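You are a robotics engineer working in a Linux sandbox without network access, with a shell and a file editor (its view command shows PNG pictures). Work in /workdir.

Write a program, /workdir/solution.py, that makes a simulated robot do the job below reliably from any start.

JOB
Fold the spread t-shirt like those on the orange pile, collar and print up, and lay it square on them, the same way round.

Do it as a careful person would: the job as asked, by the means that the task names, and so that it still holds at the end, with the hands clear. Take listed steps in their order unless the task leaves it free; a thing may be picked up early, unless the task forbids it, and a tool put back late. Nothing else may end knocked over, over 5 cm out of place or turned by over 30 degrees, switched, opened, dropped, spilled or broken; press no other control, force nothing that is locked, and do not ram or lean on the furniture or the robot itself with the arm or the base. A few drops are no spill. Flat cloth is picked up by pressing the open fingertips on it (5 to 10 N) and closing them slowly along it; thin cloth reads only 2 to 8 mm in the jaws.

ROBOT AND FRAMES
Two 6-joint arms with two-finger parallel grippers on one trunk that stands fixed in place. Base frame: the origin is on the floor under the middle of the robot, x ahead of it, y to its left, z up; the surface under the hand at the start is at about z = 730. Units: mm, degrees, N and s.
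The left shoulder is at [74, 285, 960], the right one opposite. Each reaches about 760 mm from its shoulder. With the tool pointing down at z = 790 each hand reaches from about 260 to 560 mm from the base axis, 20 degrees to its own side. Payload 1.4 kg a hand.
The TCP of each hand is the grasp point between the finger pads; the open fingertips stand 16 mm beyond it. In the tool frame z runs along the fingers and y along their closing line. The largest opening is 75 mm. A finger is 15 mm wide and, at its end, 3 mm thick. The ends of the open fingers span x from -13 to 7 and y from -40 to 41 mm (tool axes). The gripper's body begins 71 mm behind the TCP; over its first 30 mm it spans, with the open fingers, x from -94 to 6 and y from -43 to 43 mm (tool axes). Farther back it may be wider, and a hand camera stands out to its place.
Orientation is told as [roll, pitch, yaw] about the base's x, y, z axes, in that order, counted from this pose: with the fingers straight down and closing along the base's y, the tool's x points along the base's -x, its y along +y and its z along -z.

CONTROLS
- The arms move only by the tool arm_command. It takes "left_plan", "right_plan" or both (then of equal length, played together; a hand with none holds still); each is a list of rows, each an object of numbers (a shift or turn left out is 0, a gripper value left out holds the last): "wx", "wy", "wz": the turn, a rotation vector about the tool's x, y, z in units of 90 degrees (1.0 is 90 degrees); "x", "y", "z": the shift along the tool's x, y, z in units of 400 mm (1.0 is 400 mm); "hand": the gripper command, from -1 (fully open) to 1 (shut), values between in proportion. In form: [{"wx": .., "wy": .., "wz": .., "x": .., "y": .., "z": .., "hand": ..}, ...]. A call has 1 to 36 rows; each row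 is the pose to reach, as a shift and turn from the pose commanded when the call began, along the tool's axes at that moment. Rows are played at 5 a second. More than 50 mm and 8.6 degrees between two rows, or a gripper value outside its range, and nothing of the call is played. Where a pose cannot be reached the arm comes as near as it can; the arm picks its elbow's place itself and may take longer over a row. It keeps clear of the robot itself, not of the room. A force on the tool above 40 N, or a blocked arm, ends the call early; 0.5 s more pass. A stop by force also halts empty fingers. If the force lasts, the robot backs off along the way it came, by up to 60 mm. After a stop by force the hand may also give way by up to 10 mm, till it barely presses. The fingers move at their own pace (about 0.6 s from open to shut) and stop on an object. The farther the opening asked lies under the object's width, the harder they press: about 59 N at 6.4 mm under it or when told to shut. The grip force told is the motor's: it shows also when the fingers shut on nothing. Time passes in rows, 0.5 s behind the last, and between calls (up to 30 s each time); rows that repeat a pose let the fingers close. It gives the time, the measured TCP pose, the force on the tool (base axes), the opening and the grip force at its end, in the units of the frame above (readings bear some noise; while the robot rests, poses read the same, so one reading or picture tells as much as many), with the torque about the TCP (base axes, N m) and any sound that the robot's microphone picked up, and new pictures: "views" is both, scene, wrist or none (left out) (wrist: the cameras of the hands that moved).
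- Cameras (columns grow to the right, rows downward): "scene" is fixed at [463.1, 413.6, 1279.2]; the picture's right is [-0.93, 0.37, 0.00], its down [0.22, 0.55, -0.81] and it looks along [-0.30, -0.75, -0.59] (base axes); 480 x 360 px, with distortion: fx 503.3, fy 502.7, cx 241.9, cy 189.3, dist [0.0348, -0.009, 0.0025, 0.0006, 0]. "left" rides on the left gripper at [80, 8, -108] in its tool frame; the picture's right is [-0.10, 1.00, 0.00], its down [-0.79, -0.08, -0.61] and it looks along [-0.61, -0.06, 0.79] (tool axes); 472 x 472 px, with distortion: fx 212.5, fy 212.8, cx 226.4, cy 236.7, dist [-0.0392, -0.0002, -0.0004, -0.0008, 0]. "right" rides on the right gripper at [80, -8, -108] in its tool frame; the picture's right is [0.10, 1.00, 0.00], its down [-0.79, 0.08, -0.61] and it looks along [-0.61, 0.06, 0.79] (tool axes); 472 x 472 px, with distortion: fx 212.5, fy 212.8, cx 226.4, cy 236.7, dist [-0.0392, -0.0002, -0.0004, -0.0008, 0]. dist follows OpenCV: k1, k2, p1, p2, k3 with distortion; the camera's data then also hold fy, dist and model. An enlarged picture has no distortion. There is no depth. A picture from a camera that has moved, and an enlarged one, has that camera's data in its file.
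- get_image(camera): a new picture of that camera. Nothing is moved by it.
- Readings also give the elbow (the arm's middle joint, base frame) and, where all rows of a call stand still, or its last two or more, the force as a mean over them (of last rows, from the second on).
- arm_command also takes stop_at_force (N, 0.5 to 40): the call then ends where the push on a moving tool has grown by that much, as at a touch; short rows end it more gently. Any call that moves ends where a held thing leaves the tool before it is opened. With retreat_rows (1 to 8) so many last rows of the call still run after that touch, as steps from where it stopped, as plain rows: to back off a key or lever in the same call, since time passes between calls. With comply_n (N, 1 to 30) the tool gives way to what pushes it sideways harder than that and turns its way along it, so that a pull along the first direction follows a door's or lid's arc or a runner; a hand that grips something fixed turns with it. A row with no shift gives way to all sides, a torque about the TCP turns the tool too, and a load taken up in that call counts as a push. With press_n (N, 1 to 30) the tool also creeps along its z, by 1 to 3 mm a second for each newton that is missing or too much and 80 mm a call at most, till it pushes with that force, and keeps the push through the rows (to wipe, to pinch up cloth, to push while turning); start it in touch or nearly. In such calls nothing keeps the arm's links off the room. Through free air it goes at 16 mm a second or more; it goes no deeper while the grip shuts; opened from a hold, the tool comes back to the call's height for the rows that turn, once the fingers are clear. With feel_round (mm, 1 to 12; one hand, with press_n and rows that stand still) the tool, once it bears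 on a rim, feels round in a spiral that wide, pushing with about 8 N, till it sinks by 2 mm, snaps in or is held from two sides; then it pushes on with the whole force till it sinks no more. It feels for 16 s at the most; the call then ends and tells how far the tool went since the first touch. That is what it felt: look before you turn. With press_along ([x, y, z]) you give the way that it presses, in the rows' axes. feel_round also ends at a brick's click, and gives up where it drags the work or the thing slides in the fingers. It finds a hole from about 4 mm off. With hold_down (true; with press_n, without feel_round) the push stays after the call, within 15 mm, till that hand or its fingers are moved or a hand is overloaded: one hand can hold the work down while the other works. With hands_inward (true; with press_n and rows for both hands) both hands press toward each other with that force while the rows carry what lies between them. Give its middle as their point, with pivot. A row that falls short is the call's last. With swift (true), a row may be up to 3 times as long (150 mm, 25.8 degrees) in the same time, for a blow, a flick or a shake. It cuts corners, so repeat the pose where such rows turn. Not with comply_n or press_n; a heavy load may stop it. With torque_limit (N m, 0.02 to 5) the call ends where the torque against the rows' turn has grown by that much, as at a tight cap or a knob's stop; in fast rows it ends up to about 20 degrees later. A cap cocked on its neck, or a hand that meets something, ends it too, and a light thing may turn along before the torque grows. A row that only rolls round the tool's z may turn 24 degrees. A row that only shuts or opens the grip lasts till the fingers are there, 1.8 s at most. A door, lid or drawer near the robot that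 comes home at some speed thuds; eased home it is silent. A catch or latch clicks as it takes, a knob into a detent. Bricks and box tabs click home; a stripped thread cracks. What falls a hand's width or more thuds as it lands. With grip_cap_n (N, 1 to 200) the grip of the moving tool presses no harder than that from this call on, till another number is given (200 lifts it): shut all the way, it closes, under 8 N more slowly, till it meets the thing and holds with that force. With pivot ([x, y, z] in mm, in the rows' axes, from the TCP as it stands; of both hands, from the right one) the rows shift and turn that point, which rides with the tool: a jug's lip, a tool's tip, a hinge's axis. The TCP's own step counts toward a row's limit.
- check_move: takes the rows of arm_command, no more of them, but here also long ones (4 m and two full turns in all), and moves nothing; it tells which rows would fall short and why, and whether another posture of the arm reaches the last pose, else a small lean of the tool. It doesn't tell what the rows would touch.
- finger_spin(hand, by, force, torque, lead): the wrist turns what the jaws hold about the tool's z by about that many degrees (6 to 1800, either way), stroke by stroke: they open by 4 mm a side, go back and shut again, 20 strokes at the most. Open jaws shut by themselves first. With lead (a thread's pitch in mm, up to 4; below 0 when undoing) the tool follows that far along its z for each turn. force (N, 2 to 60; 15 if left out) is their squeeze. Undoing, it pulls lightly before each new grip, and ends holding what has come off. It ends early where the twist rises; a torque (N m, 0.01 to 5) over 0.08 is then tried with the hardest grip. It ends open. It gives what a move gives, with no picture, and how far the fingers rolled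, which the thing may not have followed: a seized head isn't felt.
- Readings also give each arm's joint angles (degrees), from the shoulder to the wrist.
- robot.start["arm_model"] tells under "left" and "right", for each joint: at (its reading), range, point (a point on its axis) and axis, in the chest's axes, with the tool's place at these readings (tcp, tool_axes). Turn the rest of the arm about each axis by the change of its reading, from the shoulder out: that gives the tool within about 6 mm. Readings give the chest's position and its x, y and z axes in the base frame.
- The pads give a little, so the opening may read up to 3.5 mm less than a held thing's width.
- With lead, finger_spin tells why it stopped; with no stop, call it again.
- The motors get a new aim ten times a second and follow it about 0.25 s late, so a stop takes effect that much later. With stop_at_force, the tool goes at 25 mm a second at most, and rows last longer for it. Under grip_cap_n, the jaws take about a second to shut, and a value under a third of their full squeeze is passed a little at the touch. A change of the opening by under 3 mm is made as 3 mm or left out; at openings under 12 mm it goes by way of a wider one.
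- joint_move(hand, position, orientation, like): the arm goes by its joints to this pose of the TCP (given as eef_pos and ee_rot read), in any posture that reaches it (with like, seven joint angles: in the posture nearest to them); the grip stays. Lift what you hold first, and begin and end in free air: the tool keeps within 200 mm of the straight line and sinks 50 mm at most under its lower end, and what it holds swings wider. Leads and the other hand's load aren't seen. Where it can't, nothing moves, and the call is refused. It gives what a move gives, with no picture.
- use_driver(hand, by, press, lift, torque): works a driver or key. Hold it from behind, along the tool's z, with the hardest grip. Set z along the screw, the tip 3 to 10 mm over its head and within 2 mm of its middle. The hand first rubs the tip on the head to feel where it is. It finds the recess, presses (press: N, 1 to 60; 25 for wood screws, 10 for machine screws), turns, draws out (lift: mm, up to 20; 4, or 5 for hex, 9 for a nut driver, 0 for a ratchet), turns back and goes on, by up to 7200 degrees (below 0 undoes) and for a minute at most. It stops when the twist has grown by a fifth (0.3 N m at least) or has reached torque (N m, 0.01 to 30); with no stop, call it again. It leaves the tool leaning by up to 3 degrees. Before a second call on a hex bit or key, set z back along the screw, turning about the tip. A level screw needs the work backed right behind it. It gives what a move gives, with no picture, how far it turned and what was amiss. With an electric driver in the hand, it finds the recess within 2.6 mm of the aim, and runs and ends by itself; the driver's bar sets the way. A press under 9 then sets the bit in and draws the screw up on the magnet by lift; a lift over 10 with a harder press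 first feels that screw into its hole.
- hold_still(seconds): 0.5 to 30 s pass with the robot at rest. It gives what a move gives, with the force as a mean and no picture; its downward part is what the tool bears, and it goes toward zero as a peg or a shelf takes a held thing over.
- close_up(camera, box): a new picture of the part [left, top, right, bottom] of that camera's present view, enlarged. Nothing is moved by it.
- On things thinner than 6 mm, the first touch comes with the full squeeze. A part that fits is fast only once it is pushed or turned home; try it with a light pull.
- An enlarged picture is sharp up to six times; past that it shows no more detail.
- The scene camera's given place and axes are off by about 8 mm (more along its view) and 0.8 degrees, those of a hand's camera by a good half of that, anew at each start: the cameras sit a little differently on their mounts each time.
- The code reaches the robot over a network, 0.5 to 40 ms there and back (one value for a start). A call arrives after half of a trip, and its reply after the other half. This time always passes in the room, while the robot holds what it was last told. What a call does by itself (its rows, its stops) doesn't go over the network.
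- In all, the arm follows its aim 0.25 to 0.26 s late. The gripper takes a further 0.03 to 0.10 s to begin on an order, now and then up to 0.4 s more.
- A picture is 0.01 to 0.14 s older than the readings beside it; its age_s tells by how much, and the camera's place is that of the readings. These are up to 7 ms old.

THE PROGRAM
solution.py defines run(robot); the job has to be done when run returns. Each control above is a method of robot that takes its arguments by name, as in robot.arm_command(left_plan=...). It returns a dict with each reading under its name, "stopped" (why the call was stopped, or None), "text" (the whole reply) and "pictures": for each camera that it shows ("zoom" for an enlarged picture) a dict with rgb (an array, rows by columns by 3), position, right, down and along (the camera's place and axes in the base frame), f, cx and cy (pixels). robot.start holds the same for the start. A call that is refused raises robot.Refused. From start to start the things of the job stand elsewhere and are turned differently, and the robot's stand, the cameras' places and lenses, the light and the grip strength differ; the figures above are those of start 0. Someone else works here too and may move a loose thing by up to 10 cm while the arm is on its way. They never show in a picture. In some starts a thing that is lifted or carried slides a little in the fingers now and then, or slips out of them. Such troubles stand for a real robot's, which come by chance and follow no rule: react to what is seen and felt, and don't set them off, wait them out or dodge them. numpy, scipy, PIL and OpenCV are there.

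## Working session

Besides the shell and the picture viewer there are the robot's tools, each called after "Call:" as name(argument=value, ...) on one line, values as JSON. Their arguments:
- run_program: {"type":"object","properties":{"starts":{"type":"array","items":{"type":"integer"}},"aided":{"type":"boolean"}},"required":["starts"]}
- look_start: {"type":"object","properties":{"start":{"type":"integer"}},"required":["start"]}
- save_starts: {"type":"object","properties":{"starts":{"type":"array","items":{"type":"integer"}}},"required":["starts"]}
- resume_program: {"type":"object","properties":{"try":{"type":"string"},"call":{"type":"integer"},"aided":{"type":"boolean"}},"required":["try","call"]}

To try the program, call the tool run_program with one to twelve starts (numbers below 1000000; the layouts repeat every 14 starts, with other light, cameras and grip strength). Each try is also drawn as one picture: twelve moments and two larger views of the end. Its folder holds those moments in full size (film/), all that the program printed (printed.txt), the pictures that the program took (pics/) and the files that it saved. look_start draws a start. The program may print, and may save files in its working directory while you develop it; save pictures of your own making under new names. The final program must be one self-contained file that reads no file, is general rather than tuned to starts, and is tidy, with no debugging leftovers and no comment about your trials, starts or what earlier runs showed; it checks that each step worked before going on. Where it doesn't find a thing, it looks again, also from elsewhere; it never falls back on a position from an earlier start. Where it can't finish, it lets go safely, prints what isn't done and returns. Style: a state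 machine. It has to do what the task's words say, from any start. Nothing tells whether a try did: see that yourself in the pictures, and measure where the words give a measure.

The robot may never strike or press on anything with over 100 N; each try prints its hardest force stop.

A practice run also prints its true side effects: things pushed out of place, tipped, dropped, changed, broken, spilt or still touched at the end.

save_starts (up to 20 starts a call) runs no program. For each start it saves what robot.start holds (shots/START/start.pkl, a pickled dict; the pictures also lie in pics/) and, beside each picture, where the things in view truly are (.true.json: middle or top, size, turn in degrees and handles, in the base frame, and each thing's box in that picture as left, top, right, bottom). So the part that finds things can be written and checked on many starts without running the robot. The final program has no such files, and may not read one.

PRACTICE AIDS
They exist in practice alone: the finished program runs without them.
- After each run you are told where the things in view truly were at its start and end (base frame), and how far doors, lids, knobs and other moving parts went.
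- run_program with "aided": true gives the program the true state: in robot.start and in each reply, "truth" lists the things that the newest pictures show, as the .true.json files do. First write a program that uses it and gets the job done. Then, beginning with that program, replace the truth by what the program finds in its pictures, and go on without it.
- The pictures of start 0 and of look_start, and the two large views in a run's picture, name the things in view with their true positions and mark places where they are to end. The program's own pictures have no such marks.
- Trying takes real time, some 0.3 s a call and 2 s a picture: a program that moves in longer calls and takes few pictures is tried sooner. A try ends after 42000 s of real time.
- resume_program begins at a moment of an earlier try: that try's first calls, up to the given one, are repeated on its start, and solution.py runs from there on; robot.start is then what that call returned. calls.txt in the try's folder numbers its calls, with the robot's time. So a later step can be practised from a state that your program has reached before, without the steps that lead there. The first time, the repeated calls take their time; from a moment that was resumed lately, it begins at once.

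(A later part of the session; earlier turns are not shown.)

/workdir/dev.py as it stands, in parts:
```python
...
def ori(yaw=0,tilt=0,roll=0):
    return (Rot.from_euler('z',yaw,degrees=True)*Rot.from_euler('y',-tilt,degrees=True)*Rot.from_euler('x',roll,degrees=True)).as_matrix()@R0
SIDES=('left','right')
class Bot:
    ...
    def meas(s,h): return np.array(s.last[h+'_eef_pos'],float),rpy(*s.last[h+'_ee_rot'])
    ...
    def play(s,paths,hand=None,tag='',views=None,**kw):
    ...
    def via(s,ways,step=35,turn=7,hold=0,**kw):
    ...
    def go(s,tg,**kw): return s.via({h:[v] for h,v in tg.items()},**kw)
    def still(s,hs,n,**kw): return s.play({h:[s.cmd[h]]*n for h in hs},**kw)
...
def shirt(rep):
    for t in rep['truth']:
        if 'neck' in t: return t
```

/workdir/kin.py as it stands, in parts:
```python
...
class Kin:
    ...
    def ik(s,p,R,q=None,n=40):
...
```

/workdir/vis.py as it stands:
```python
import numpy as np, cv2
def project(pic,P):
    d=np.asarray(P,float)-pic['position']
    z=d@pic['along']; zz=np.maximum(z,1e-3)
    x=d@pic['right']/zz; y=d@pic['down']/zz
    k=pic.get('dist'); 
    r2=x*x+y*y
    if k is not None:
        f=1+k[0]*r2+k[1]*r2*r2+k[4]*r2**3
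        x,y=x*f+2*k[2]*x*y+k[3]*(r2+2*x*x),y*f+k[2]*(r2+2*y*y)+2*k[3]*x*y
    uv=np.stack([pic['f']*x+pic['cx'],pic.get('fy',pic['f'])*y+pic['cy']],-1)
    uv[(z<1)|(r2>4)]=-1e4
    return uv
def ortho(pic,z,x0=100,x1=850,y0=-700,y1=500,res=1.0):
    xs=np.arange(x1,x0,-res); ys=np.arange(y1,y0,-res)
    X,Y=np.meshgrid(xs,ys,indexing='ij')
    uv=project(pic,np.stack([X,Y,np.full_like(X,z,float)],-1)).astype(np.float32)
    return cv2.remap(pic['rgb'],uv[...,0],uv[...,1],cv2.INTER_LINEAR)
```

Call:
run_program(starts=[2], aided=true)

```text
start 2: the program ran to its end; ended at 16 s after 7 calls; force stops 0; side effects: tee is still touched; picture: runs/003_start2/film.png
truly, at the start (base frame, mm): orange t-shirt middle [397.0, 90.0, 732.0], its own corners (two of the hem, then the upper outer ends) [[622.0, -29.0, 732.0], [578.0, 269.0, 732.0], [264.0, 303.0, 733.0], [331.0, -152.0, 733.0]], the middle of its top edge [219.0, 64.0, 732.0], 100% lying open; folded orange t-shirt middle [312.0, -321.0, 781.0], turned -90.0 degrees; folded orange t-shirt middle [318.0, -323.0, 760.0], turned -89.0 degrees; folded orange t-shirt middle [312.0, -318.0, 740.0], turned -91.0 degrees
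truly, at the end (base frame, mm): orange t-shirt middle [464.0, -9.0, 942.0], its own corners (two of the hem, then the upper outer ends) [[553.0, -43.0, 838.0], [452.0, 60.0, 732.0], [460.0, -53.0, 800.0], [488.0, -39.0, 1025.0]], the middle of its top edge [473.0, -64.0, 1017.0], 17% lying open
.9
     truth {'centre': [389.0, 81.0, 733.0], 'top_z': 752.0, 'own_corners': [[616.0, -34.0, 732.0], [564.0, 264.0, 732.0], [248.0, 282.0, 732.0], [297.0, -126.0, 733.0]], 'lies_open': 1.0, 'neck': [218.0, 40.0, 732.0]}
time_s: 10.6
left_eef_pos: [237.2, 172.9, 751.0]
left_ee_rot: [-1.5, 1.4, 8.3]
left_force: [3.4, 0.4, 7.3]
left_mean force: [2.37, 1.74, 8.69]
left_wrist_torque: [-0.14, 1.04, -0.03]
left_opening: 0.0
left_grip_force: 41.8
left_joint angles: [27.3, 22.2, 0.0, 139.8, 18.3, 88.0, 35.6]
left_elbow: [166.0, 245.1, 1204.0]
right_eef_pos: [273.2, -34.0, 749.0]
right_ee_rot: [0.6, -0.6, 8.2]
right_force: [0.4, -0.7, 10.3]
right_mean force: [-0.57, -0.7, 8.81]
right_wrist_torque: [-0.11, 0.01, -0.06]
right_opening: 3.5
right_grip_force: 53.9
right_joint angles: [46.6, 39.5, 0.0, 107.8, 31.9, 89.9, 38.4]
right_elbow: [188.9, -162.9, 1163.8]
left joints allow a turn about the tool's z of: [120.0, -80.0]
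right joints allow a turn about the tool's z of: [80.0, -160.0]
chest position: [-0.2, -0.1, 959.9]
chest axes: [[1.0, 0.0, 0.0001], [0.0, 1.0, 0.0], [-0.0001, 0.0, 1.0]]
real 109.29382586479187
lift1 t=11.9 stop= None
     l [235.3, 180.4, 785.4] [-0.5, 0.4, 8.5] cmd [237.7 177.7 800. ] F [0.0, -0.3, -1.6] op 0.0 41.7
     r [269.1, -39.6, 775.2] [0.6, -0.6, 8.2] cmd [269.8 -39.9 800. ] F [2.1, 1.4, -1.3] op 3.5 54.0
     truth {'centre': [385.0, 77.0, 735.0], 'top_z': 777.0, 'own_corners': [[612.0, -37.0, 732.0], [557.0, 260.0, 732.0], [241.0, 275.0, 732.0], [297.0, -129.0, 732.0]], 'lies_open': 0.99, 'neck': [215.0, 33.0, 735.0]}
lift2 t=13.8 stop= None
     l [327.0, 189.9, 933.5] [-1.0, -24.0, 8.7] cmd [326.7 190.8 950. ] F [-0.4, -1.0, -2.1] op 0.0 41.8
     r [350.9, -27.4, 917.4] [0.6, -23.3, 8.2] cmd [358.9 -26.8 950. ] F [-0.6, 0.3, -1.8] op 3.5 53.8
     truth {'centre': [407.0, 53.0, 780.0], 'top_z': 922.0, 'own_corners': [[613.0, -47.0, 732.0], [530.0, 243.0, 733.0], [216.0, 128.0, 732.0], [379.0, -38.0, 808.0]], 'lies_open': 0.67, 'neck': [339.0, -40.0, 801.0]}
lift3 t=16.2 stop= None
     l [404.5, 206.8, 1139.3] [-0.3, -57.4, 8.8] cmd [ 405.9  202.5 1160. ] F [0.0, 0.8, -1.7] op 0.0 41.9
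     r [433.9, -21.5, 1117.2] [-1.1, -56.0, 9.2] cmd [ 438.   -15.1 1160. ] F [0.0, -0.7, -1.2] op 3.5 54.2
     truth {'centre': [463.0, -10.0, 942.0], 'top_z': 1129.0, 'own_corners': [[552.0, -44.0, 837.0], [452.0, 60.0, 732.0], [459.0, -54.0, 800.0], [487.0, -39.0, 1025.0]], 'lies_open': 0.17, 'neck': [472.0, -64.0, 1017.0]}
real 198.2215392589569
```

```bash
cd /workdir; ls runs/003_start2 runs/003_start2/*/; cat runs/003_start2/calls.txt | cut -c1-200; cat runs/003_start2/printed.txt | cut -c1-220 | head -60
```

```text
runs/003_start2:
calls.txt
film
film.png
pics
printed.txt
rep_00_above.pkl
rep_01_press.pkl
rep_02_shut.pkl
rep_03_lift1.pkl
rep_04_lift2.pkl
rep_05_lift3.pkl
solution.py

runs/003_start2/film/:
00_0s.png
01_2s.png
02_2s.png
03_5s.png
04_11s.png
05_11s.png
06_12s.png
07_12s.png
08_14s.png
09_16s.png
10_16s.png
11_16s.png

runs/003_start2/pics/:
000_left.json
000_left.png
000_right.json
000_right.png
000_scene.json
000_scene.png
001_left.json
001_left.png
001_right.json
001_right.png
001_scene.json
001_scene.png
003_left.json
003_left.png
003_right.json
003_right.png
003_scene.json
003_scene.png
004_left.json
004_left.png
004_right.json
004_right.png
004_scene.json
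004_scene.png
005_left.json
005_left.png
005_right.json
005_right.png
005_scene.json
005_scene.png
006_left.json
006_left.png
006_right.json
006_right.png
006_scene.json
006_scene.png
007_left.json
007_left.png
007_right.json
007_right.png
007_scene.json
007_scene.png
1 1.7 s arm_command
2 2.9 s arm_command
3 5.4 s arm_command
4 10.6 s arm_command
5 11.9 s arm_command
6 13.8 s arm_command
7 16.2 s arm_command
dict_keys(['stopped', 'text', 'time_s', 'left_eef_pos', 'left_ee_rot', 'left_force', 'left_wrist_torque', 'left_opening', 'left_grip_force', 'left_joint angles', 'left_elbow', 'right_eef_pos', 'right_ee_rot', 'right_forc
above t=1.7 stop= None
     l [233.8, 181.4, 806.5] [0.1, 1.5, 6.8] cmd [237.7 177.7 800. ] F [0.2, 0.6, 0.1] op 75.0 0.0
     r [268.9, -39.1, 809.3] [-0.4, 0.3, 7.9] cmd [269.8 -39.9 800. ] F [-0.8, -0.3, 1.7] op 75.0 0.0
     truth {'centre': [397.0, 90.0, 732.0], 'top_z': 739.0, 'own_corners': [[622.0, -29.0, 732.0], [578.0, 269.0, 732.0], [264.0, 303.0, 733.0], [331.0, -152.0, 733.0]], 'lies_open': 1.0, 'neck': [219.0, 64.0, 732.0]}
real 3.494309663772583
near t=2.9 stop= None
     l [238.7, 177.0, 767.9] [-0.4, 0.4, 8.4] cmd [237.7 177.7 762. ] F [0.4, -0.2, 0.6] op 75.0 0.1
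     r [271.4, -35.6, 771.3] [0.1, -0.4, 8.2] cmd [269.8 -39.9 762. ] F [-0.6, 0.0, 1.4] op 75.0 0.0
press t=5.4 stop= None
     l [238.1, 173.6, 751.5] [-1.3, 1.0, 8.4] cmd [237.7 177.7 762. ] F [3.7, 1.8, 9.5] op 75.0 0.0
     r [272.6, -33.8, 750.0] [0.4, -0.8, 8.2] cmd [269.8 -39.9 762. ] F [-0.1, -1.3, 7.7] op 75.0 0.0
     truth {'centre': [397.0, 90.0, 732.0], 'top_z': 738.0, 'own_corners': [[622.0, -29.0, 732.0], [578.0, 269.0, 732.0], [264.0, 303.0, 733.0], [331.0, -152.0, 733.0]], 'lies_open': 1.0, 'neck': [219.0, 64.0, 732.0]}
time_s: 5.4
left_eef_pos: [238.1, 173.6, 751.5]
left_ee_rot: [-1.3, 1.0, 8.4]
left_force: [3.7, 1.8, 9.5]
left_mean force: [1.98, 1.08, 5.52]
left_wrist_torque: [-0.23, 1.19, -0.07]
left_opening: 75.0
left_grip_force: 0.0
left_joint angles: [27.3, 21.9, 0.0, 139.8, 18.3, 88.3, 35.7]
left_elbow: [165.0, 245.8, 1204.9]
right_eef_pos: [272.6, -33.8, 750.0]
right_ee_rot: [0.4, -0.8, 8.2]
right_force: [-0.1, -1.3, 7.7]
right_mean force: [-0.04, 0.23, 3.44]
right_wrist_torque: [-0.27, 0.0, -0.01]
right_opening: 75.0
right_grip_force: 0.0
right_joint angles: [46.8, 39.3, 0.0, 107.9, 32.0, 90.2, 38.6]
right_elbow: [188.0, -163.2, 1164.0]
left joints allow a turn about the tool's z of: [100.0, -80.0]
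right joints allow a turn about the tool's z of: [80.0, -120.0]
chest position: [-0.1, -0.1, 959.9]
chest axes: [[1.0, 0.0, 0.0001], [0.0, 1.0, 0.0], [-0.0001, 0.0, 1.0]]
shut t=10.6 stop= None
     l [237.2, 172.9, 751.0] [-1.5, 1.4, 8.3] cmd [237.7 177.7 762. ] F [3.4, 0.4, 7.3] op 0.0 41.8
     r [273.2, -34.0, 749.0] [0.6, -0.6, 8.2] cmd [269.8 -39.9 762. ] F [0.4, -0.7, 10.3] op 3.5 53.9
     truth {'centre': [389.0, 81.0, 733.0], 'top_z': 752.0, 'own_corners': [[616.0, -34.0, 732.0], [564.0, 264.0, 732.0], [248.0, 282.0, 732.0], [297.0, -126.0, 733.0]], 'lies_open': 1.0, 'neck': [218.0, 40.0, 732.0]}
time_s: 10.6
left_eef_pos: [237.2, 172.9, 751.0]
left_ee_rot: [-1.5, 1.4, 8.3]
left_force: [3.4, 0.4, 7.3]
left_mean force: [2.37, 1.74, 8.69]
left_wrist_torque: [-0.14, 1.04, -0.03]
left_opening: 0.0
left_grip_force: 41.8
left_joint angles: [27.3, 22.2, 0.0, 139.8, 18.3, 88.0, 35.6]
left_elbow: [166.0, 245.1, 1204.0]
right_eef_pos: [273.2, -34.0, 749.0]
right_ee_rot: [0.6, -0.6, 8.2]
right_force: [0.4, -0.7, 10.3]
right_mean force: [-0.57, -0.7, 8.81]
right_wrist_torque: [-0.11, 0.01, -0.06]
right_opening: 3.5
right_grip_force: 53.9
right_joint angles: [46.6, 39.5, 0.0, 107.8, 31.9, 89.9, 38.4]
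right_elbow: [188.9, -162.9, 1163.8]
left joints allow a turn about the tool's z of: [120.0, -80.0]
```

View /workdir/runs/003_start2/film.png

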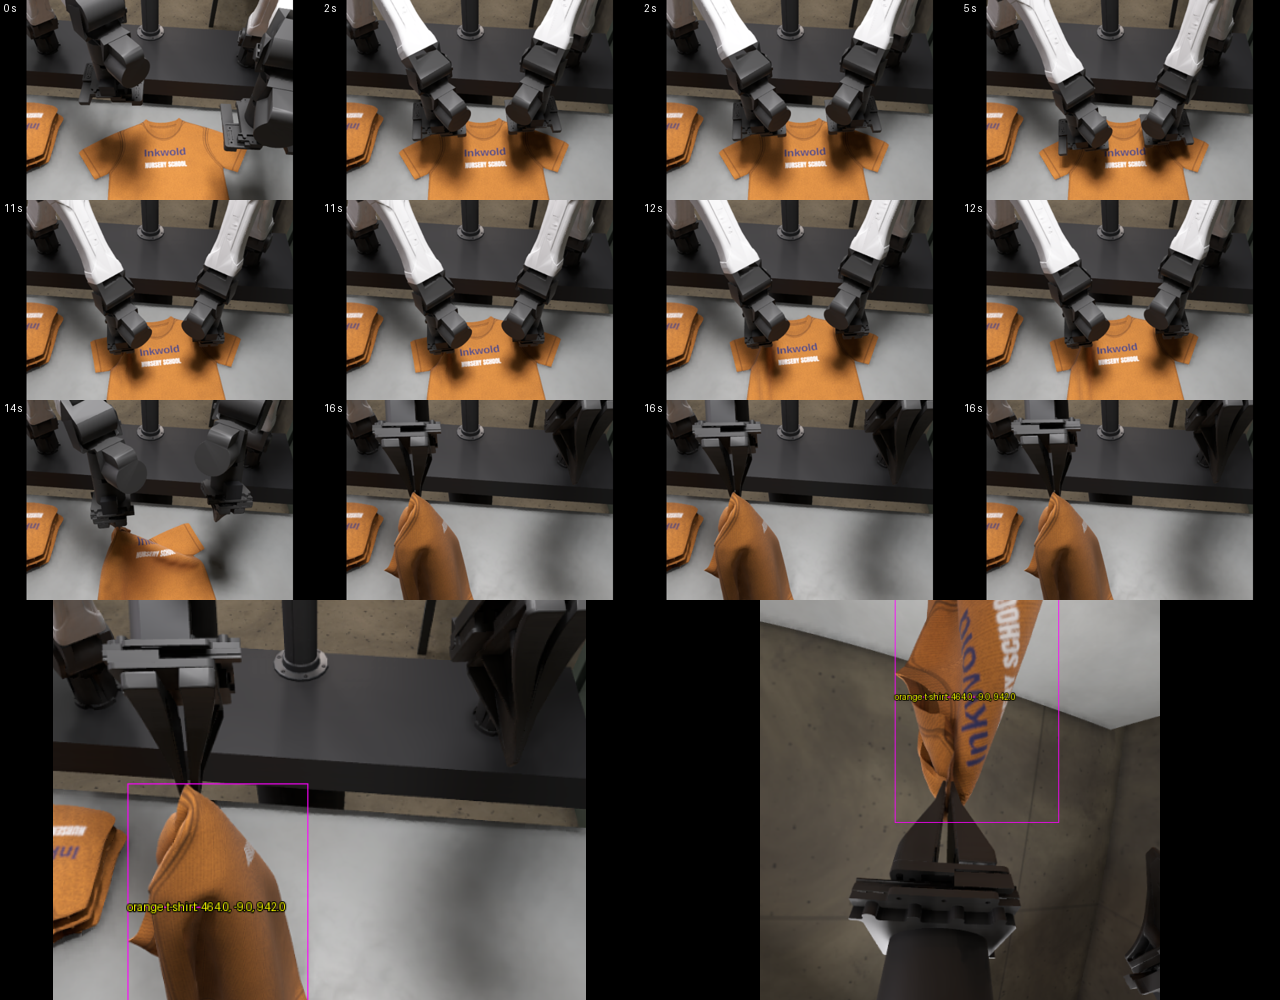

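```bash
cd /workdir; cat > mont.py <<'EOF'
import sys,cv2,numpy as np
def mont(files,cols,out='tmp/a.png',h=None,labels=None):
    ims=[cv2.imread(f) if isinstance(f,str) else f for f in files]
    if h: ims=[cv2.resize(i,(int(i.shape[1]*h/i.shape[0]),h),interpolation=cv2.INTER_AREA) for i in ims]
    H=max(i.shape[0] for i in ims); W=max(i.shape[1] for i in ims)
    rows=(len(ims)+cols-1)//cols; M=np.zeros((rows*H,cols*W,3),np.uint8)
    for k,i in enumerate(ims):
        r,c=divmod(k,cols); M[r*H:r*H+i.shape[0],c*W:c*W+i.shape[1]]=i
        lab=labels[k] if labels else (files[k].split('/')[-1][:-4] if isinstance(files[k],str) else '')
        cv2.putText(M,lab,(c*W+3,r*H+14),0,0.5,(0,255,255),1)
    cv2.imwrite(out,M)
if __name__=='__main__':
    mont(sys.argv[3:],int(sys.argv[1]),h=int(sys.argv[2]) or None)
EOF
P=runs/003_start2/pics; python3 mont.py 4 0 $P/003_left.png $P/004_left.png $P/005_left.png $P/006_left.png $P/003_right.png $P/004_right.png $P/005_right.png $P/006_right.png
```

```text
(no output)
```

View /workdir/tmp/a.png

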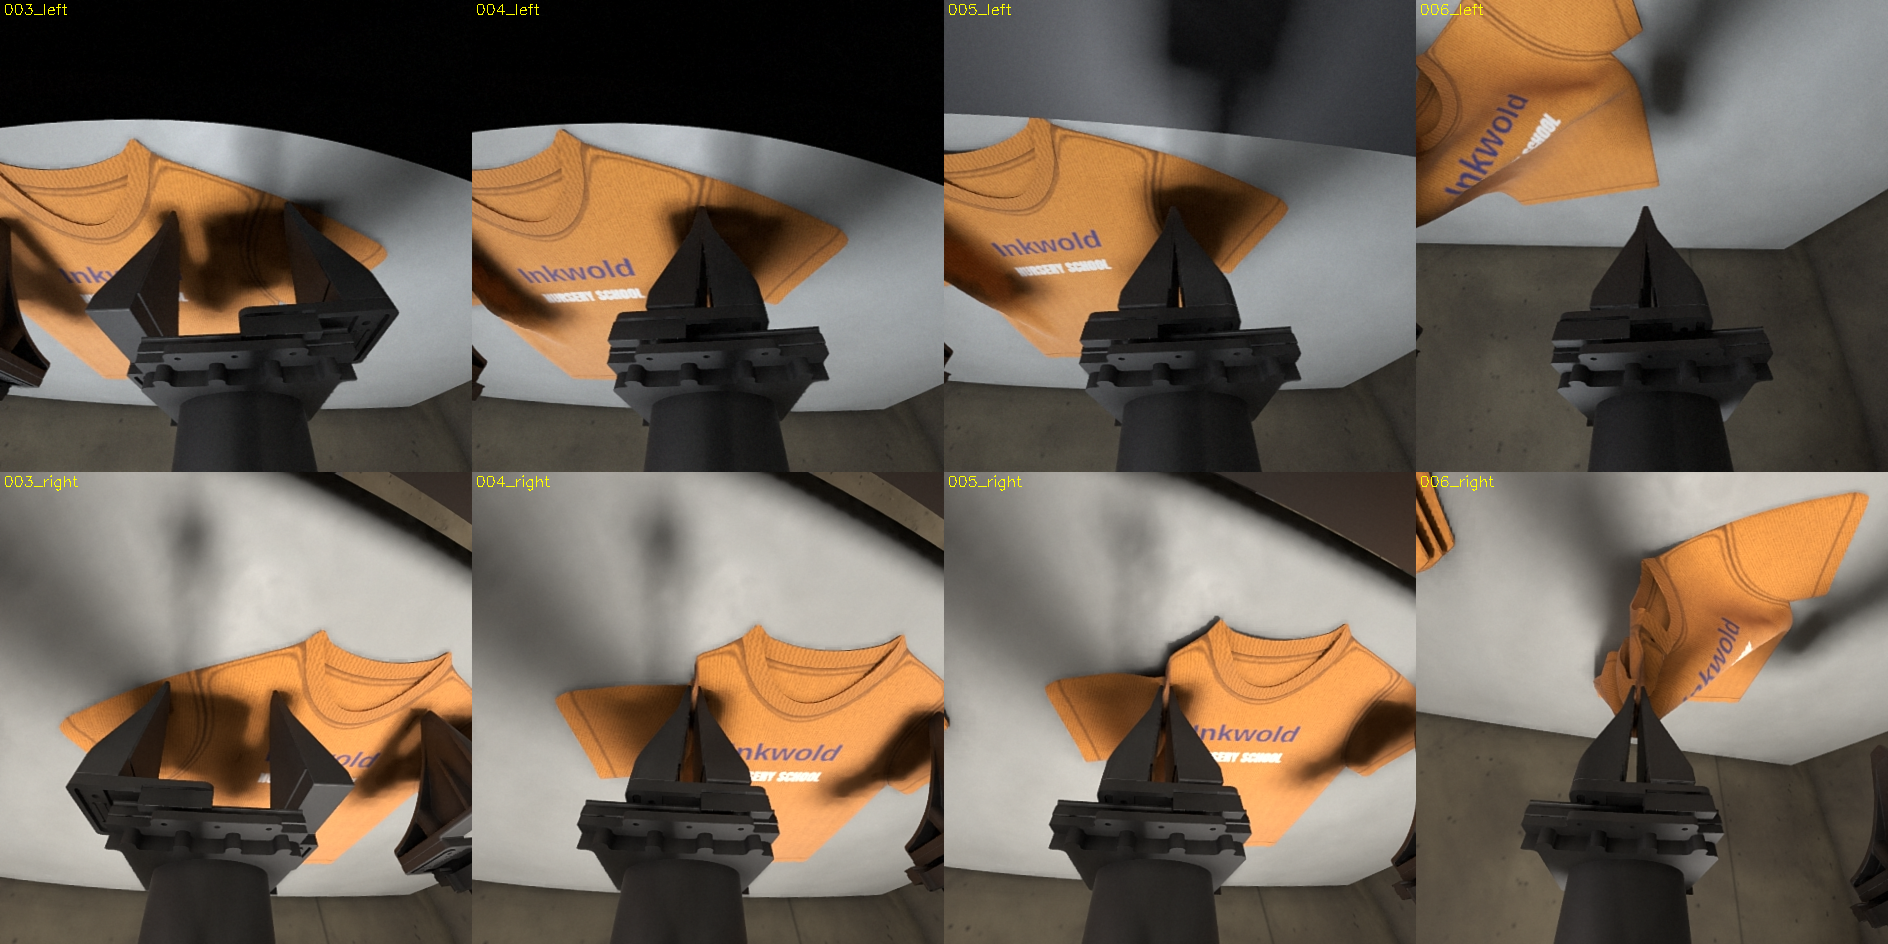

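```bash
cd /workdir; python3 -c "
import pickle,numpy as np,cv2
from vis import *
from mont import mont
ims=[]
for i in [11,9,1,7,10,4]:
    s=pickle.load(open(f'shots/{i}/start.pkl','rb')); p=s['pictures']['scene']
    im=p['rgb'][:,:,::-1].copy(); im=(255*(im/255.)**0.6).astype(np.uint8)
    def line(a,b,col):
        uv=project(p,np.linspace(a,b,30))
        for q in uv:
            if abs(q).max()<2000: cv2.circle(im,(int(round(q[0])),int(round(q[1]))),1,col,-1)
    X,Z,Y=160,850,380
    line([X,-Y,Z],[X,Y,Z],(0,255,0)); line([X,-Y,Z-60],[X,Y,Z-60],(255,255,0))
    line([X,Y,Z],[-100,Y,Z],(0,255,0)); line([X,-Y,Z],[-100,-Y,Z],(0,255,0))
    ims.append(im)
mont(ims,3)
"

```

```text
(no output)
```

View /workdir/tmp/a.png

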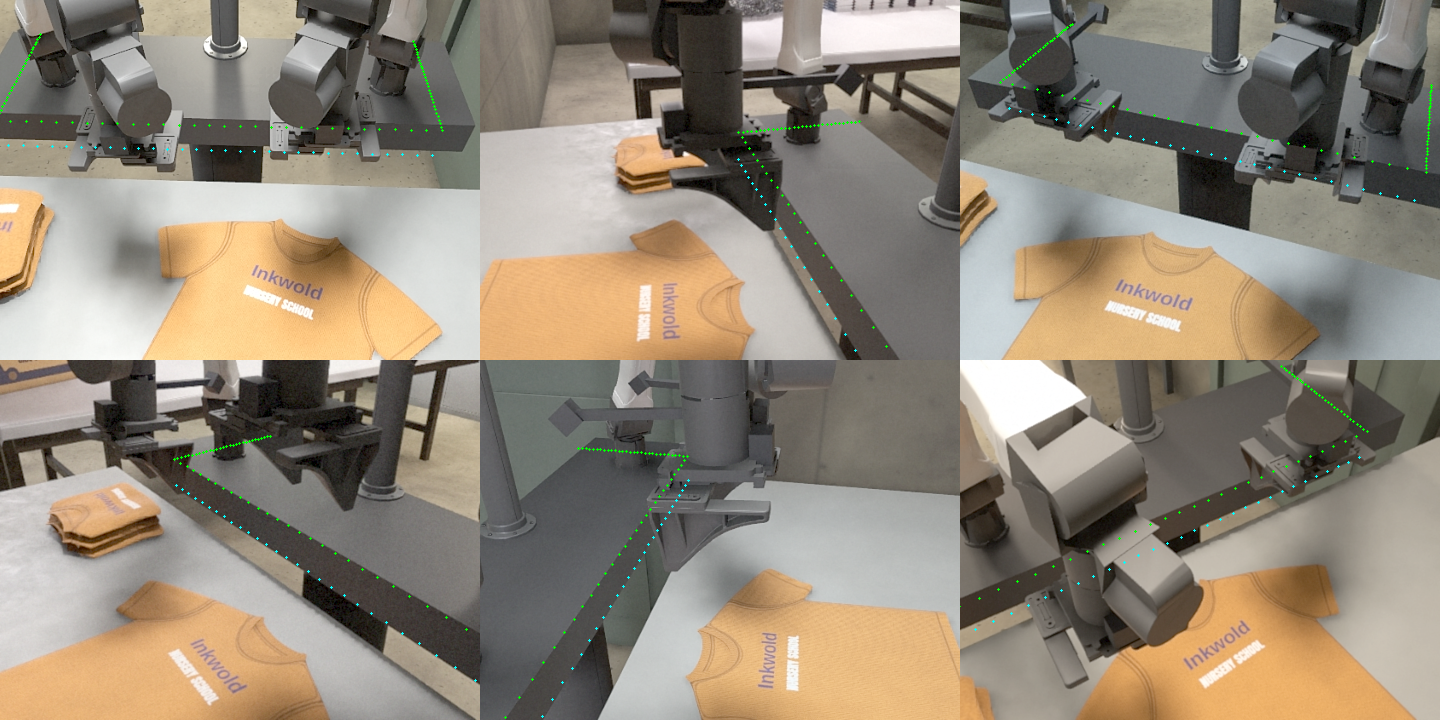

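```bash
cd /workdir; cat >> dev.py <<'EOF'
class Frame:
    def __init__(s,t,flip=False):
        c=np.array(t['own_corners'])[:,:2]; hem=(c[0]+c[1])/2; top=(c[2]+c[3])/2
        s.eu=(hem-top)/np.linalg.norm(hem-top); s.ev=np.array([-s.eu[1],s.eu[0]]); s.o=hem-412*s.eu
        s.yaw=np.degrees(np.arctan2(s.eu[1],s.eu[0]))
    def __call__(s,u,v,z): return np.r_[s.o+s.eu*u+s.ev*v,z]
def rot2(a): a=np.radians(a); return np.array([[np.cos(a),-np.sin(a)],[np.sin(a),np.cos(a)]])
LOOK={'left':([340,170,1020],ori(0,10)),'right':([340,-170,1020],ori(0,10))}
def resync(b,hs,bias=5):
    for h in hs:
        p=b.cmd[h][0].copy(); p[2]=b.meas(h)[0][2]+bias; b.cmd[h]=(p,b.cmd[h][1])
EOF
cat > solution.py <<'EOF'
import sys; sys.path.insert(0,'/workdir')
from dev import *
def run(robot):
    t0=time.time(); print('wall',t0)
    b=Bot(robot)
    t=shirt(robot.start); P=Frame(t)
    if t['centre'][0]<410:
        h='right'; p=P(185,0,765)
        b.go({'left':([330,330,1000],ori(-20,0)),'right':(p+[0,0,60],ori(-10,10))},tag='above',views='both')
        b.go({h:(p,None)},tag='near',step=20)
        b.still([h],8,press_n=4,press_along=[float(v) for v in b.cmd[h][1].T@[0,0,-1]],tag='press')
        print('real',time.time()-t0)
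        n=15; q=np.array([450,0,765.])
        b.play({h:[(p+(q-p)*i/n,ori(-10+82*i/n,10)) for i in range(1,n+1)]},tag='spin',views='both')
        print('real',time.time()-t0)
        b.go({h:(q+[0,0,90],None)},tag='up')
        resync(b,[h])
    else:
        pl=P(170,115,765); pr=P(170,-115,765)
        b.go({'left':(pl+[0,0,60],ori(-30,5)),'right':(pr+[0,0,60],ori(0,5))},tag='above',views='both')
        b.go({'left':(pl,None),'right':(pr,None)},tag='near',step=20)
        b.still(SIDES,8,press_n=4,tag='press')
        print('real',time.time()-t0)
        n=12; c0=(pl+pr)/2; c1=np.array([430,0,765.]); paths={'left':[],'right':[]}
        for i in range(1,n+1):
            a=50*i/n; c=c0+(c1-c0)*i/n; d=np.r_[rot2(a)@(pl-c0)[:2],0]*(1+0.04*i/n)
            paths['left'].append((c+d,ori(-30+a,5))); paths['right'].append((c-d,ori(a,5+20*i/n)))
        b.play(paths,tag='spin',views='both')
        print('real',time.time()-t0)
        b.go({h:(b.cmd[h][0]+[0,0,90],None) for h in SIDES},tag='up')
        resync(b,SIDES)
    b.go(LOOK,tag='look',views='both')
    print('real',time.time()-t0)
EOF
```

```text
(no output)
```

Call:
run_program(starts=[2,7], aided=true)

```text
start 2: the program ran to its end; ended at 13 s after 6 calls; force stops 0; side effects: none; picture: runs/004_start2/film.png
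truly, at the start (base frame, mm): orange t-shirt middle [397.0, 90.0, 732.0], its own corners (two of the hem, then the upper outer ends) [[622.0, -29.0, 732.0], [578.0, 269.0, 732.0], [264.0, 303.0, 733.0], [331.0, -152.0, 733.0]], the middle of its top edge [219.0, 64.0, 732.0], 100% lying open; folded orange t-shirt middle [312.0, -321.0, 781.0], turned -90.0 degrees; folded orange t-shirt middle [318.0, -323.0, 760.0], turned -89.0 degrees; folded orange t-shirt middle [312.0, -318.0, 740.0], turned -91.0 degrees
truly, at the end (base frame, mm): orange t-shirt middle [479.0, 34.0, 732.0], its own corners (two of the hem, then the upper outer ends) [[727.0, 34.0, 732.0], [547.0, 275.0, 734.0], [260.0, 152.0, 732.0], [545.0, -203.0, 732.0]], the middle of its top edge [340.0, -77.0, 732.0], 100% lying open; folded orange t-shirt middle [312.0, -321.0, 781.0], turned -90.0 degrees; folded orange t-shirt middle [318.0, -323.0, 760.0], turned -89.0 degrees; folded orange t-shirt middle [312.0, -318.0, 740.0], turned -91.0 degrees
wall 1798677190.6168785
above t=1.9 stop= None
     l [330.0, 326.2, 990.3] [-0.9, 0.8, -19.0] cmd [ 330.  330. 1000.] F [-0.2, -0.3, -3.2] op 75.0 0.0
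     r [379.8, 87.8, 830.2] [1.2, -9.9, -9.5] cmd [375.4  87.  825. ] F [-4.5, -6.2, 0.2] op 75.0 0.0
     truth {'centre': [397.0, 90.0, 732.0], 'top_z': 739.0, 'own_corners': [[622.0, -29.0, 732.0], [578.0, 269.0, 732.0], [264.0, 303.0, 733.0], [331.0, -152.0, 733.0]], 'lies_open': 1.0, 'neck': [219.0, 64.0, 732.0]}
near t=3.0 stop= None
     l [329.4, 326.7, 990.8] [-1.0, 1.0, -19.9] cmd [ 330.  330. 1000.] F [-0.7, -1.3, -2.8] op 75.0 0.1
     r [377.5, 85.9, 779.3] [0.4, -9.7, -9.7] cmd [375.4  87.  765. ] F [0.5, 0.4, 0.9] op 75.0 0.1
press t=5.1 stop= None
     l [329.6, 326.8, 991.0] [-0.9, 1.0, -19.9] cmd [ 330.  330. 1000.] F [-0.1, -0.1, -1.3] op 75.0 0.1
     r [380.6, 90.4, 757.0] [1.3, -10.3, -9.9] cmd [375.4  87.  765. ] F [-0.2, -0.6, 1.5] op 75.0 0.0
real 16.847092390060425
spin t=8.7 stop= None
     l [329.6, 327.0, 991.5] [-0.9, 0.9, -19.9] cmd [ 330.  330. 1000.] F [-0.4, 0.0, -2.1] op 75.0 0.0
     r [453.0, 6.6, 753.7] [-1.1, -10.5, 70.7] cmd [450.   0. 765.] F [1.0, 1.9, 2.9] op 74.9 0.0
     truth {'centre': [479.0, 36.0, 732.0], 'top_z': 742.0, 'own_corners': [[726.0, 32.0, 732.0], [550.0, 276.0, 733.0], [260.0, 153.0, 732.0], [538.0, -200.0, 732.0]], 'lies_open': 1.0, 'neck': [344.0, -74.0, 732.0]}
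real 132.71585083007812
up t=9.8 stop= None
     l [329.6, 327.0, 991.6] [-0.9, 0.8, -19.9] cmd [ 330.  330. 1000.] F [-0.4, -1.0, -0.9] op 75.0 0.0
     r [452.1, 3.0, 815.7] [-0.4, -9.9, 71.9] cmd [450.   0. 855.] F [0.0, 1.0, -0.9] op 75.0 0.0
look t=12.6 stop= None
     l [332.7, 173.5, 1019.6] [-0.4, -8.7, -1.3] cmd [ 340.  170. 1020.] F [-2.7, 1.5, -2.2] op 75.0 0.0
     r [347.8, -164.3, 1026.1] [0.3, -10.3, 2.4] cmd [ 340. -170. 1020.] F [1.6, 0.7, -0.1] op 75.0 0.0
     truth {'centre': [479.0, 34.0, 732.0], 'top_z': 739.0, 'own_corners': [[727.0, 34.0, 732.0], [547.0, 275.0, 734.0], [260.0, 152.0, 732.0], [545.0, -203.0, 732.0]], 'lies_open': 1.0, 'neck': [340.0, -77.0, 732.0]}
real 160.94108152389526

start 7: the program ran to its end; ended at 12 s after 6 calls; force stops 0; side effects: none; picture: runs/004_start7/film.png
truly, at the start (base frame, mm): orange t-shirt middle [429.0, 78.0, 732.0], its own corners (two of the hem, then the upper outer ends) [[627.0, -81.0, 732.0], [641.0, 219.0, 732.0], [338.0, 312.0, 733.0], [318.0, -148.0, 733.0]], the middle of its top edge [249.0, 86.0, 732.0], 100% lying open; folded orange t-shirt middle [312.0, -371.0, 781.0], turned -90.0 degrees; folded orange t-shirt middle [318.0, -373.0, 760.0], turned -89.0 degrees; folded orange t-shirt middle [312.0, -368.0, 740.0], turned -91.0 degrees
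truly, at the end (base frame, mm): orange t-shirt middle [411.0, 26.0, 734.0], its own corners (two of the hem, then the upper outer ends) [[653.0, -35.0, 732.0], [524.0, 237.0, 732.0], [232.0, 149.0, 732.0], [383.0, -205.0, 732.0]], the middle of its top edge [247.0, -5.0, 732.0], 91% lying open; folded orange t-shirt middle [312.0, -371.0, 781.0], turned -90.0 degrees; folded orange t-shirt middle [318.0, -373.0, 760.0], turned -89.0 degrees; folded orange t-shirt middle [312.0, -368.0, 740.0], turned -91.0 degrees
wall 1798677192.1550415
above t=2.0 stop= None
     l [395.2, 193.2, 831.6] [0.6, -4.7, -29.0] cmd [397.1 194.2 825. ] F [-0.8, 0.1, 0.9] op 74.9 0.1
     r [381.1, -41.6, 829.8] [0.2, -3.7, 0.4] cmd [387.3 -35.6 825. ] F [-3.5, -3.9, -0.5] op 74.9 0.1
     truth {'centre': [429.0, 78.0, 732.0], 'top_z': 738.0, 'own_corners': [[627.0, -81.0, 732.0], [641.0, 219.0, 732.0], [338.0, 312.0, 733.0], [318.0, -148.0, 733.0]], 'lies_open': 1.0, 'neck': [249.0, 86.0, 732.0]}
near t=3.2 stop= None
     l [396.7, 192.8, 773.6] [0.6, -4.7, -29.7] cmd [397.1 194.2 765. ] F [0.4, -1.2, 1.4] op 74.9 0.1
     r [387.8, -35.9, 775.6] [0.6, -4.5, 0.3] cmd [387.3 -35.6 765. ] F [0.4, 0.3, -0.5] op 74.9 0.1
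press t=5.3 stop= None
     l [403.5, 190.7, 749.5] [0.8, -5.7, -29.7] cmd [397.1 194.2 765. ] F [-0.1, -0.2, 1.2] op 74.9 0.1
     r [393.2, -31.8, 753.0] [1.3, -5.5, 0.3] cmd [387.3 -35.6 765. ] F [0.7, 0.8, 1.6] op 74.9 0.1
real 19.527678728103638
spin t=8.4 stop= None
     l [346.0, 81.5, 748.3] [-0.8, -5.6, 19.2] cmd [341.7  80.7 765. ] F [-2.1, 3.1, 4.3] op 74.9 0.0
     r [514.6, -82.2, 747.1] [-0.1, -24.3, 48.9] cmd [518.3 -80.7 765. ] F [-4.7, -1.1, 1.7] op 74.9 0.0
     truth {'centre': [412.0, 26.0, 734.0], 'top_z': 763.0, 'own_corners': [[653.0, -35.0, 732.0], [524.0, 237.0, 732.0], [236.0, 148.0, 733.0], [382.0, -204.0, 732.0]], 'lies_open': 0.91, 'neck': [248.0, -4.0, 732.0]}
real 128.8401107788086
up t=9.6 stop= None
     l [347.5, 79.4, 822.5] [-0.8, -5.5, 20.0] cmd [341.7  80.7 855. ] F [-0.6, -0.4, -0.5] op 74.9 0.1
     r [523.3, -78.4, 820.3] [-0.7, -25.7, 49.6] cmd [518.3 -80.7 855. ] F [-0.3, 0.6, 0.2] op 74.9 0.0
look t=11.7 stop= None
     l [344.3, 162.0, 1014.5] [-0.3, -10.1, 1.4] cmd [ 340.  170. 1020.] F [-1.0, 0.7, -0.9] op 74.9 0.0
     r [348.9, -165.1, 1017.1] [0.9, -10.3, 2.5] cmd [ 340. -170. 1020.] F [-1.1, -0.7, 0.2] op 74.9 0.1
     truth {'centre': [411.0, 26.0, 734.0], 'top_z': 763.0, 'own_corners': [[653.0, -35.0, 732.0], [524.0, 237.0, 732.0], [232.0, 149.0, 732.0], [383.0, -205.0, 732.0]], 'lies_open': 0.91, 'neck': [247.0, -5.0, 732.0]}
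real 162.04507064819336
```

```bash
cd /workdir; A=runs/004_start2/pics; B=runs/004_start7/pics; python3 mont.py 4 400 $A/004_right.png $A/004_scene.png $A/006_left.png $A/006_right.png $B/004_right.png $B/004_scene.png $B/006_left.png $B/006_right.png
```

```text
(no output)
```

View /workdir/tmp/a.png

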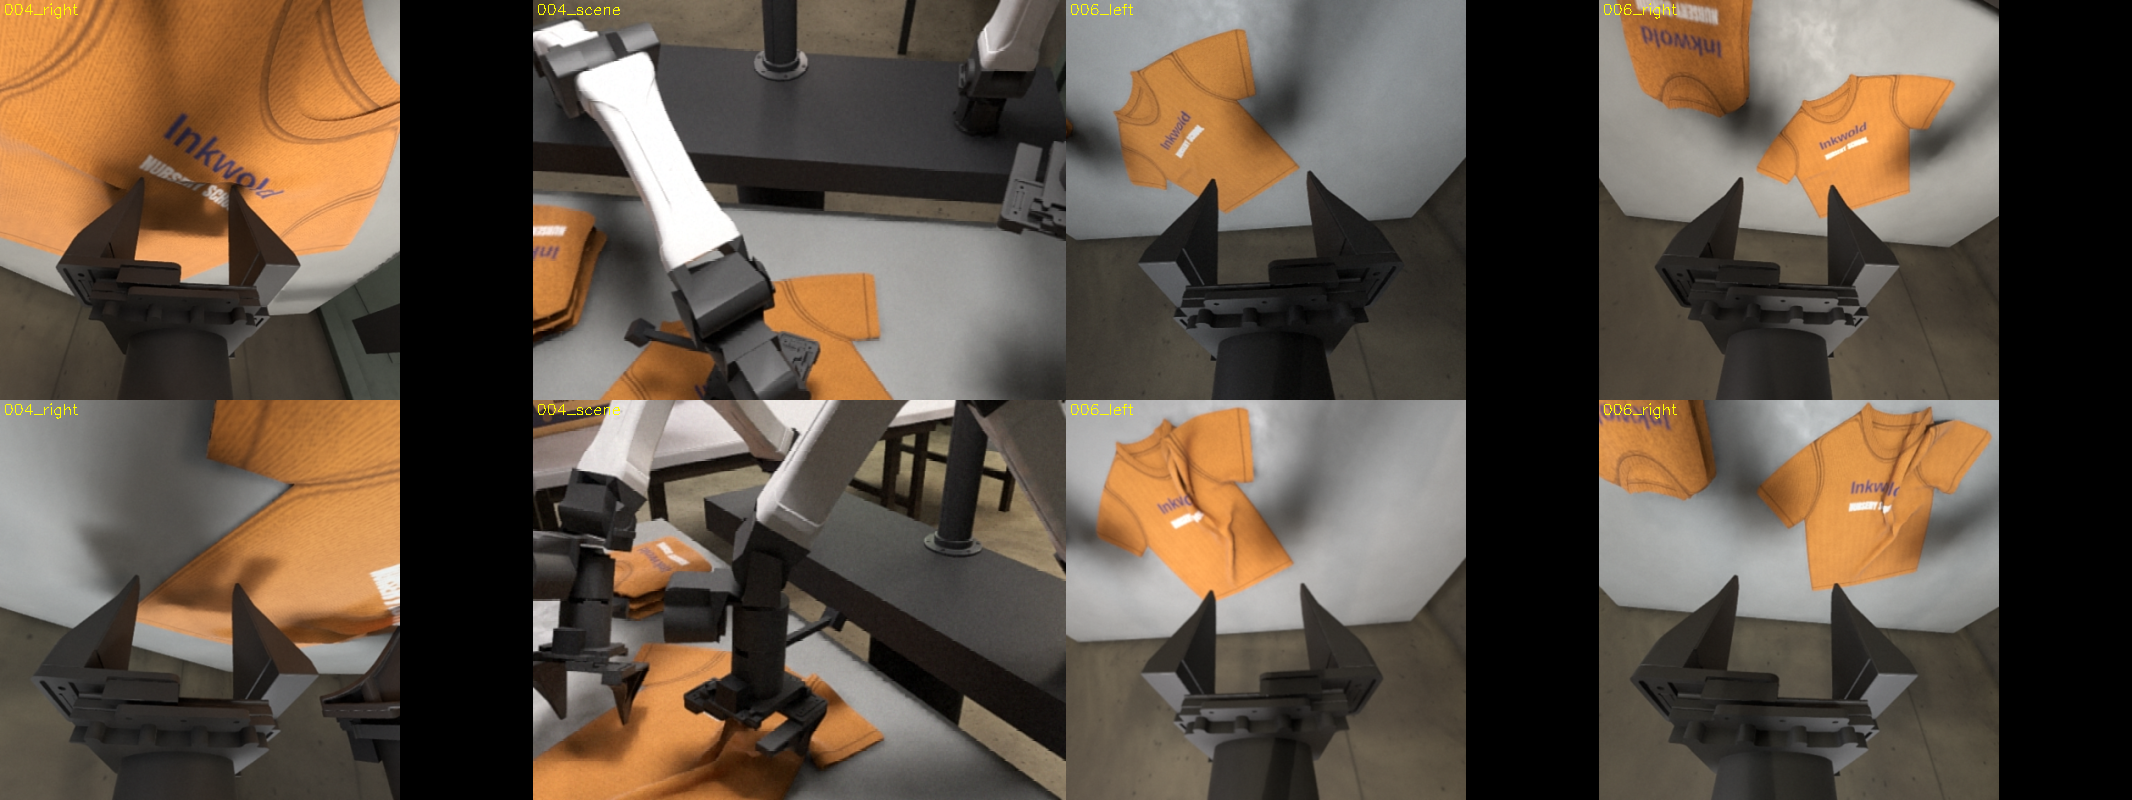

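```bash
cd /workdir
cat >> dev.py <<'EOF'
from kin import Kin
BASE={'left':np.array([60.,300.]),'right':np.array([60.,-300.])}
class Reach:
    def __init__(s,start): s.k={h:Kin(start,h) for h in SIDES}; s.q={h:s.k[h].at.copy() for h in SIDES}
    def ok(s,h,p,R):
        k=s.k[h]; q,e=k.ik(np.array(p,float),R,s.q[h],n=25)
        cam=p+R@[85,0,-112]
        good=e<1 and q[2]>42 and np.all(q>k.rng[:,0]+5) and np.all(q<k.rng[:,1]-5) and (cam[0]>190 or cam[2]>895 or abs(cam[1])>480)
        if good: s.q[h]=q
        return good
    def press(s,h,p,yaw,pref=0):
        for d in range(0,50,3):
            for t in ({pref+d,pref-d}):
                if s.ok(h,p,ori(yaw,t)): return ori(yaw,t)
        print('UNREACHABLE press',h,p,yaw); return ori(yaw,pref)
    def free(s,h,p,R):
        d=p[:2]-BASE[h]; d=d/np.linalg.norm(d); ax=np.array([d[1],-d[0],0])
        for t in range(0,70,3):
            RR=Rot.from_rotvec(ax*t,degrees=True).as_matrix()@R
            if s.ok(h,p,RR): return RR
        print('UNREACHABLE free',h,p); return R
def hand_for(op): return 1-2*op/75
def down_axis(b,h): return [float(v) for v in b.cmd[h][1].T@[0,0,-1]]
EOF
cat > solution.py <<'EOF'
import sys; sys.path.insert(0,'/workdir')
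from dev import *
VAR={397:(75,0),429:(50,0),420:(35,0),416:(50,1),428:(35,1),432:(25,1)}
def run(robot):
    t0=time.time(); print('wall',t0)
    b=Bot(robot); K=Reach(robot.start)
    t=shirt(robot.start); P=Frame(t); op,mode=VAR[int(t['centre'][0])]; print('variant',op,mode)
    p=P(170,0,745); h='left' if p[1]>0 else 'right'; o='right' if h=='left' else 'left'; sg=1 if h=='left' else -1
    y0=-85 if h=='left' else -15; turn=90-P.yaw
    b.go({o:([330,-sg*330,1000],ori(0,10)),h:(p+[0,0,90],K.press(h,p,y0))},tag='above')
    b.via({h:[(p+[0,0,20],None),(p,None)]},tag='near',step=25)
    b.still([h],7,press_n=7,press_along=down_axis(b,h),tag='press')
    print('real',time.time()-t0)
    n=16; q=np.array([430,50,745.])
    b.play({h:[(p+(q-p)*i/n,K.press(h,p+(q-p)*i/n,y0+turn*i/n)) for i in range(1,n+1)]},tag='spin',views='wrist')
    print('real',time.time()-t0)
    b.go({h:(q+[0,0,110],None)},tag='up',step=45)
    resync(b,[h])
    r=b.go(LOOK,tag='look',views='both')
    P=Frame(shirt(r)); print('yaw now',P.yaw)
    G={'left':P(385,90,745),'right':P(62,90,745)}; Y={'left':P.yaw-180,'right':P.yaw}
    b.go({h:(G[h]+[0,0,80],K.press(h,G[h],Y[h])) for h in SIDES},hand=hand_for(op),tag='above')
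    b.via({h:[(G[h]+[0,0,20],None),(G[h],None)] for h in SIDES},tag='near',step=25)
    b.still(SIDES,7,press_n=7,tag='press',views='wrist')
    b.still(SIDES,5,hand=np.linspace(hand_for(op),1,6)[1:],press_n=7,tag='shut',views='both')
    print('real',time.time()-t0)
    b.go({h:(G[h]+[0,0,55],None) for h in SIDES},tag='lift',step=20,views='both')
    resync(b,SIDES,6)
    half=np.linalg.norm(G['left']-G['right'])/2; YY={'left':-90,'right':90}
    def pair(x,z,y=90):
        out={}
        for h in SIDES:
            p=np.array([x,y+(half if h=='left' else -half),z]); out[h]=(p,K.free(h,p,ori(YY[h],0)))
        return out
    def path(pts,**kw):
        W=[pair(*q) for q in pts]; return b.via({h:[w[h] for w in W] for h in SIDES},**kw)
    x0=(G['left'][0]+G['right'][0])/2
    path([(x0+10,900),(x0+10,1000),(x0-30,1085),(230 if mode else 260,1090)],step=30,tag='hang',views='both')
    print('real',time.time()-t0)
    path([(300,1040),(420,915)] if mode==0 else [(280,1050),(420,910)],step=28,tag='mid',views='both')
    path([(520,810),(560,762)],step=25,tag='laid',views='both')
    b.still(SIDES,2,hand=hand_for(45),tag='open',views='wrist')
    b.go({h:(b.cmd[h][0]+[0,0,80],None) for h in SIDES},tag='up')
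    r=b.go(LOOK,hand=-1,tag='look',views='both')
    print('real',time.time()-t0)
EOF
```

```text
(no output)
```

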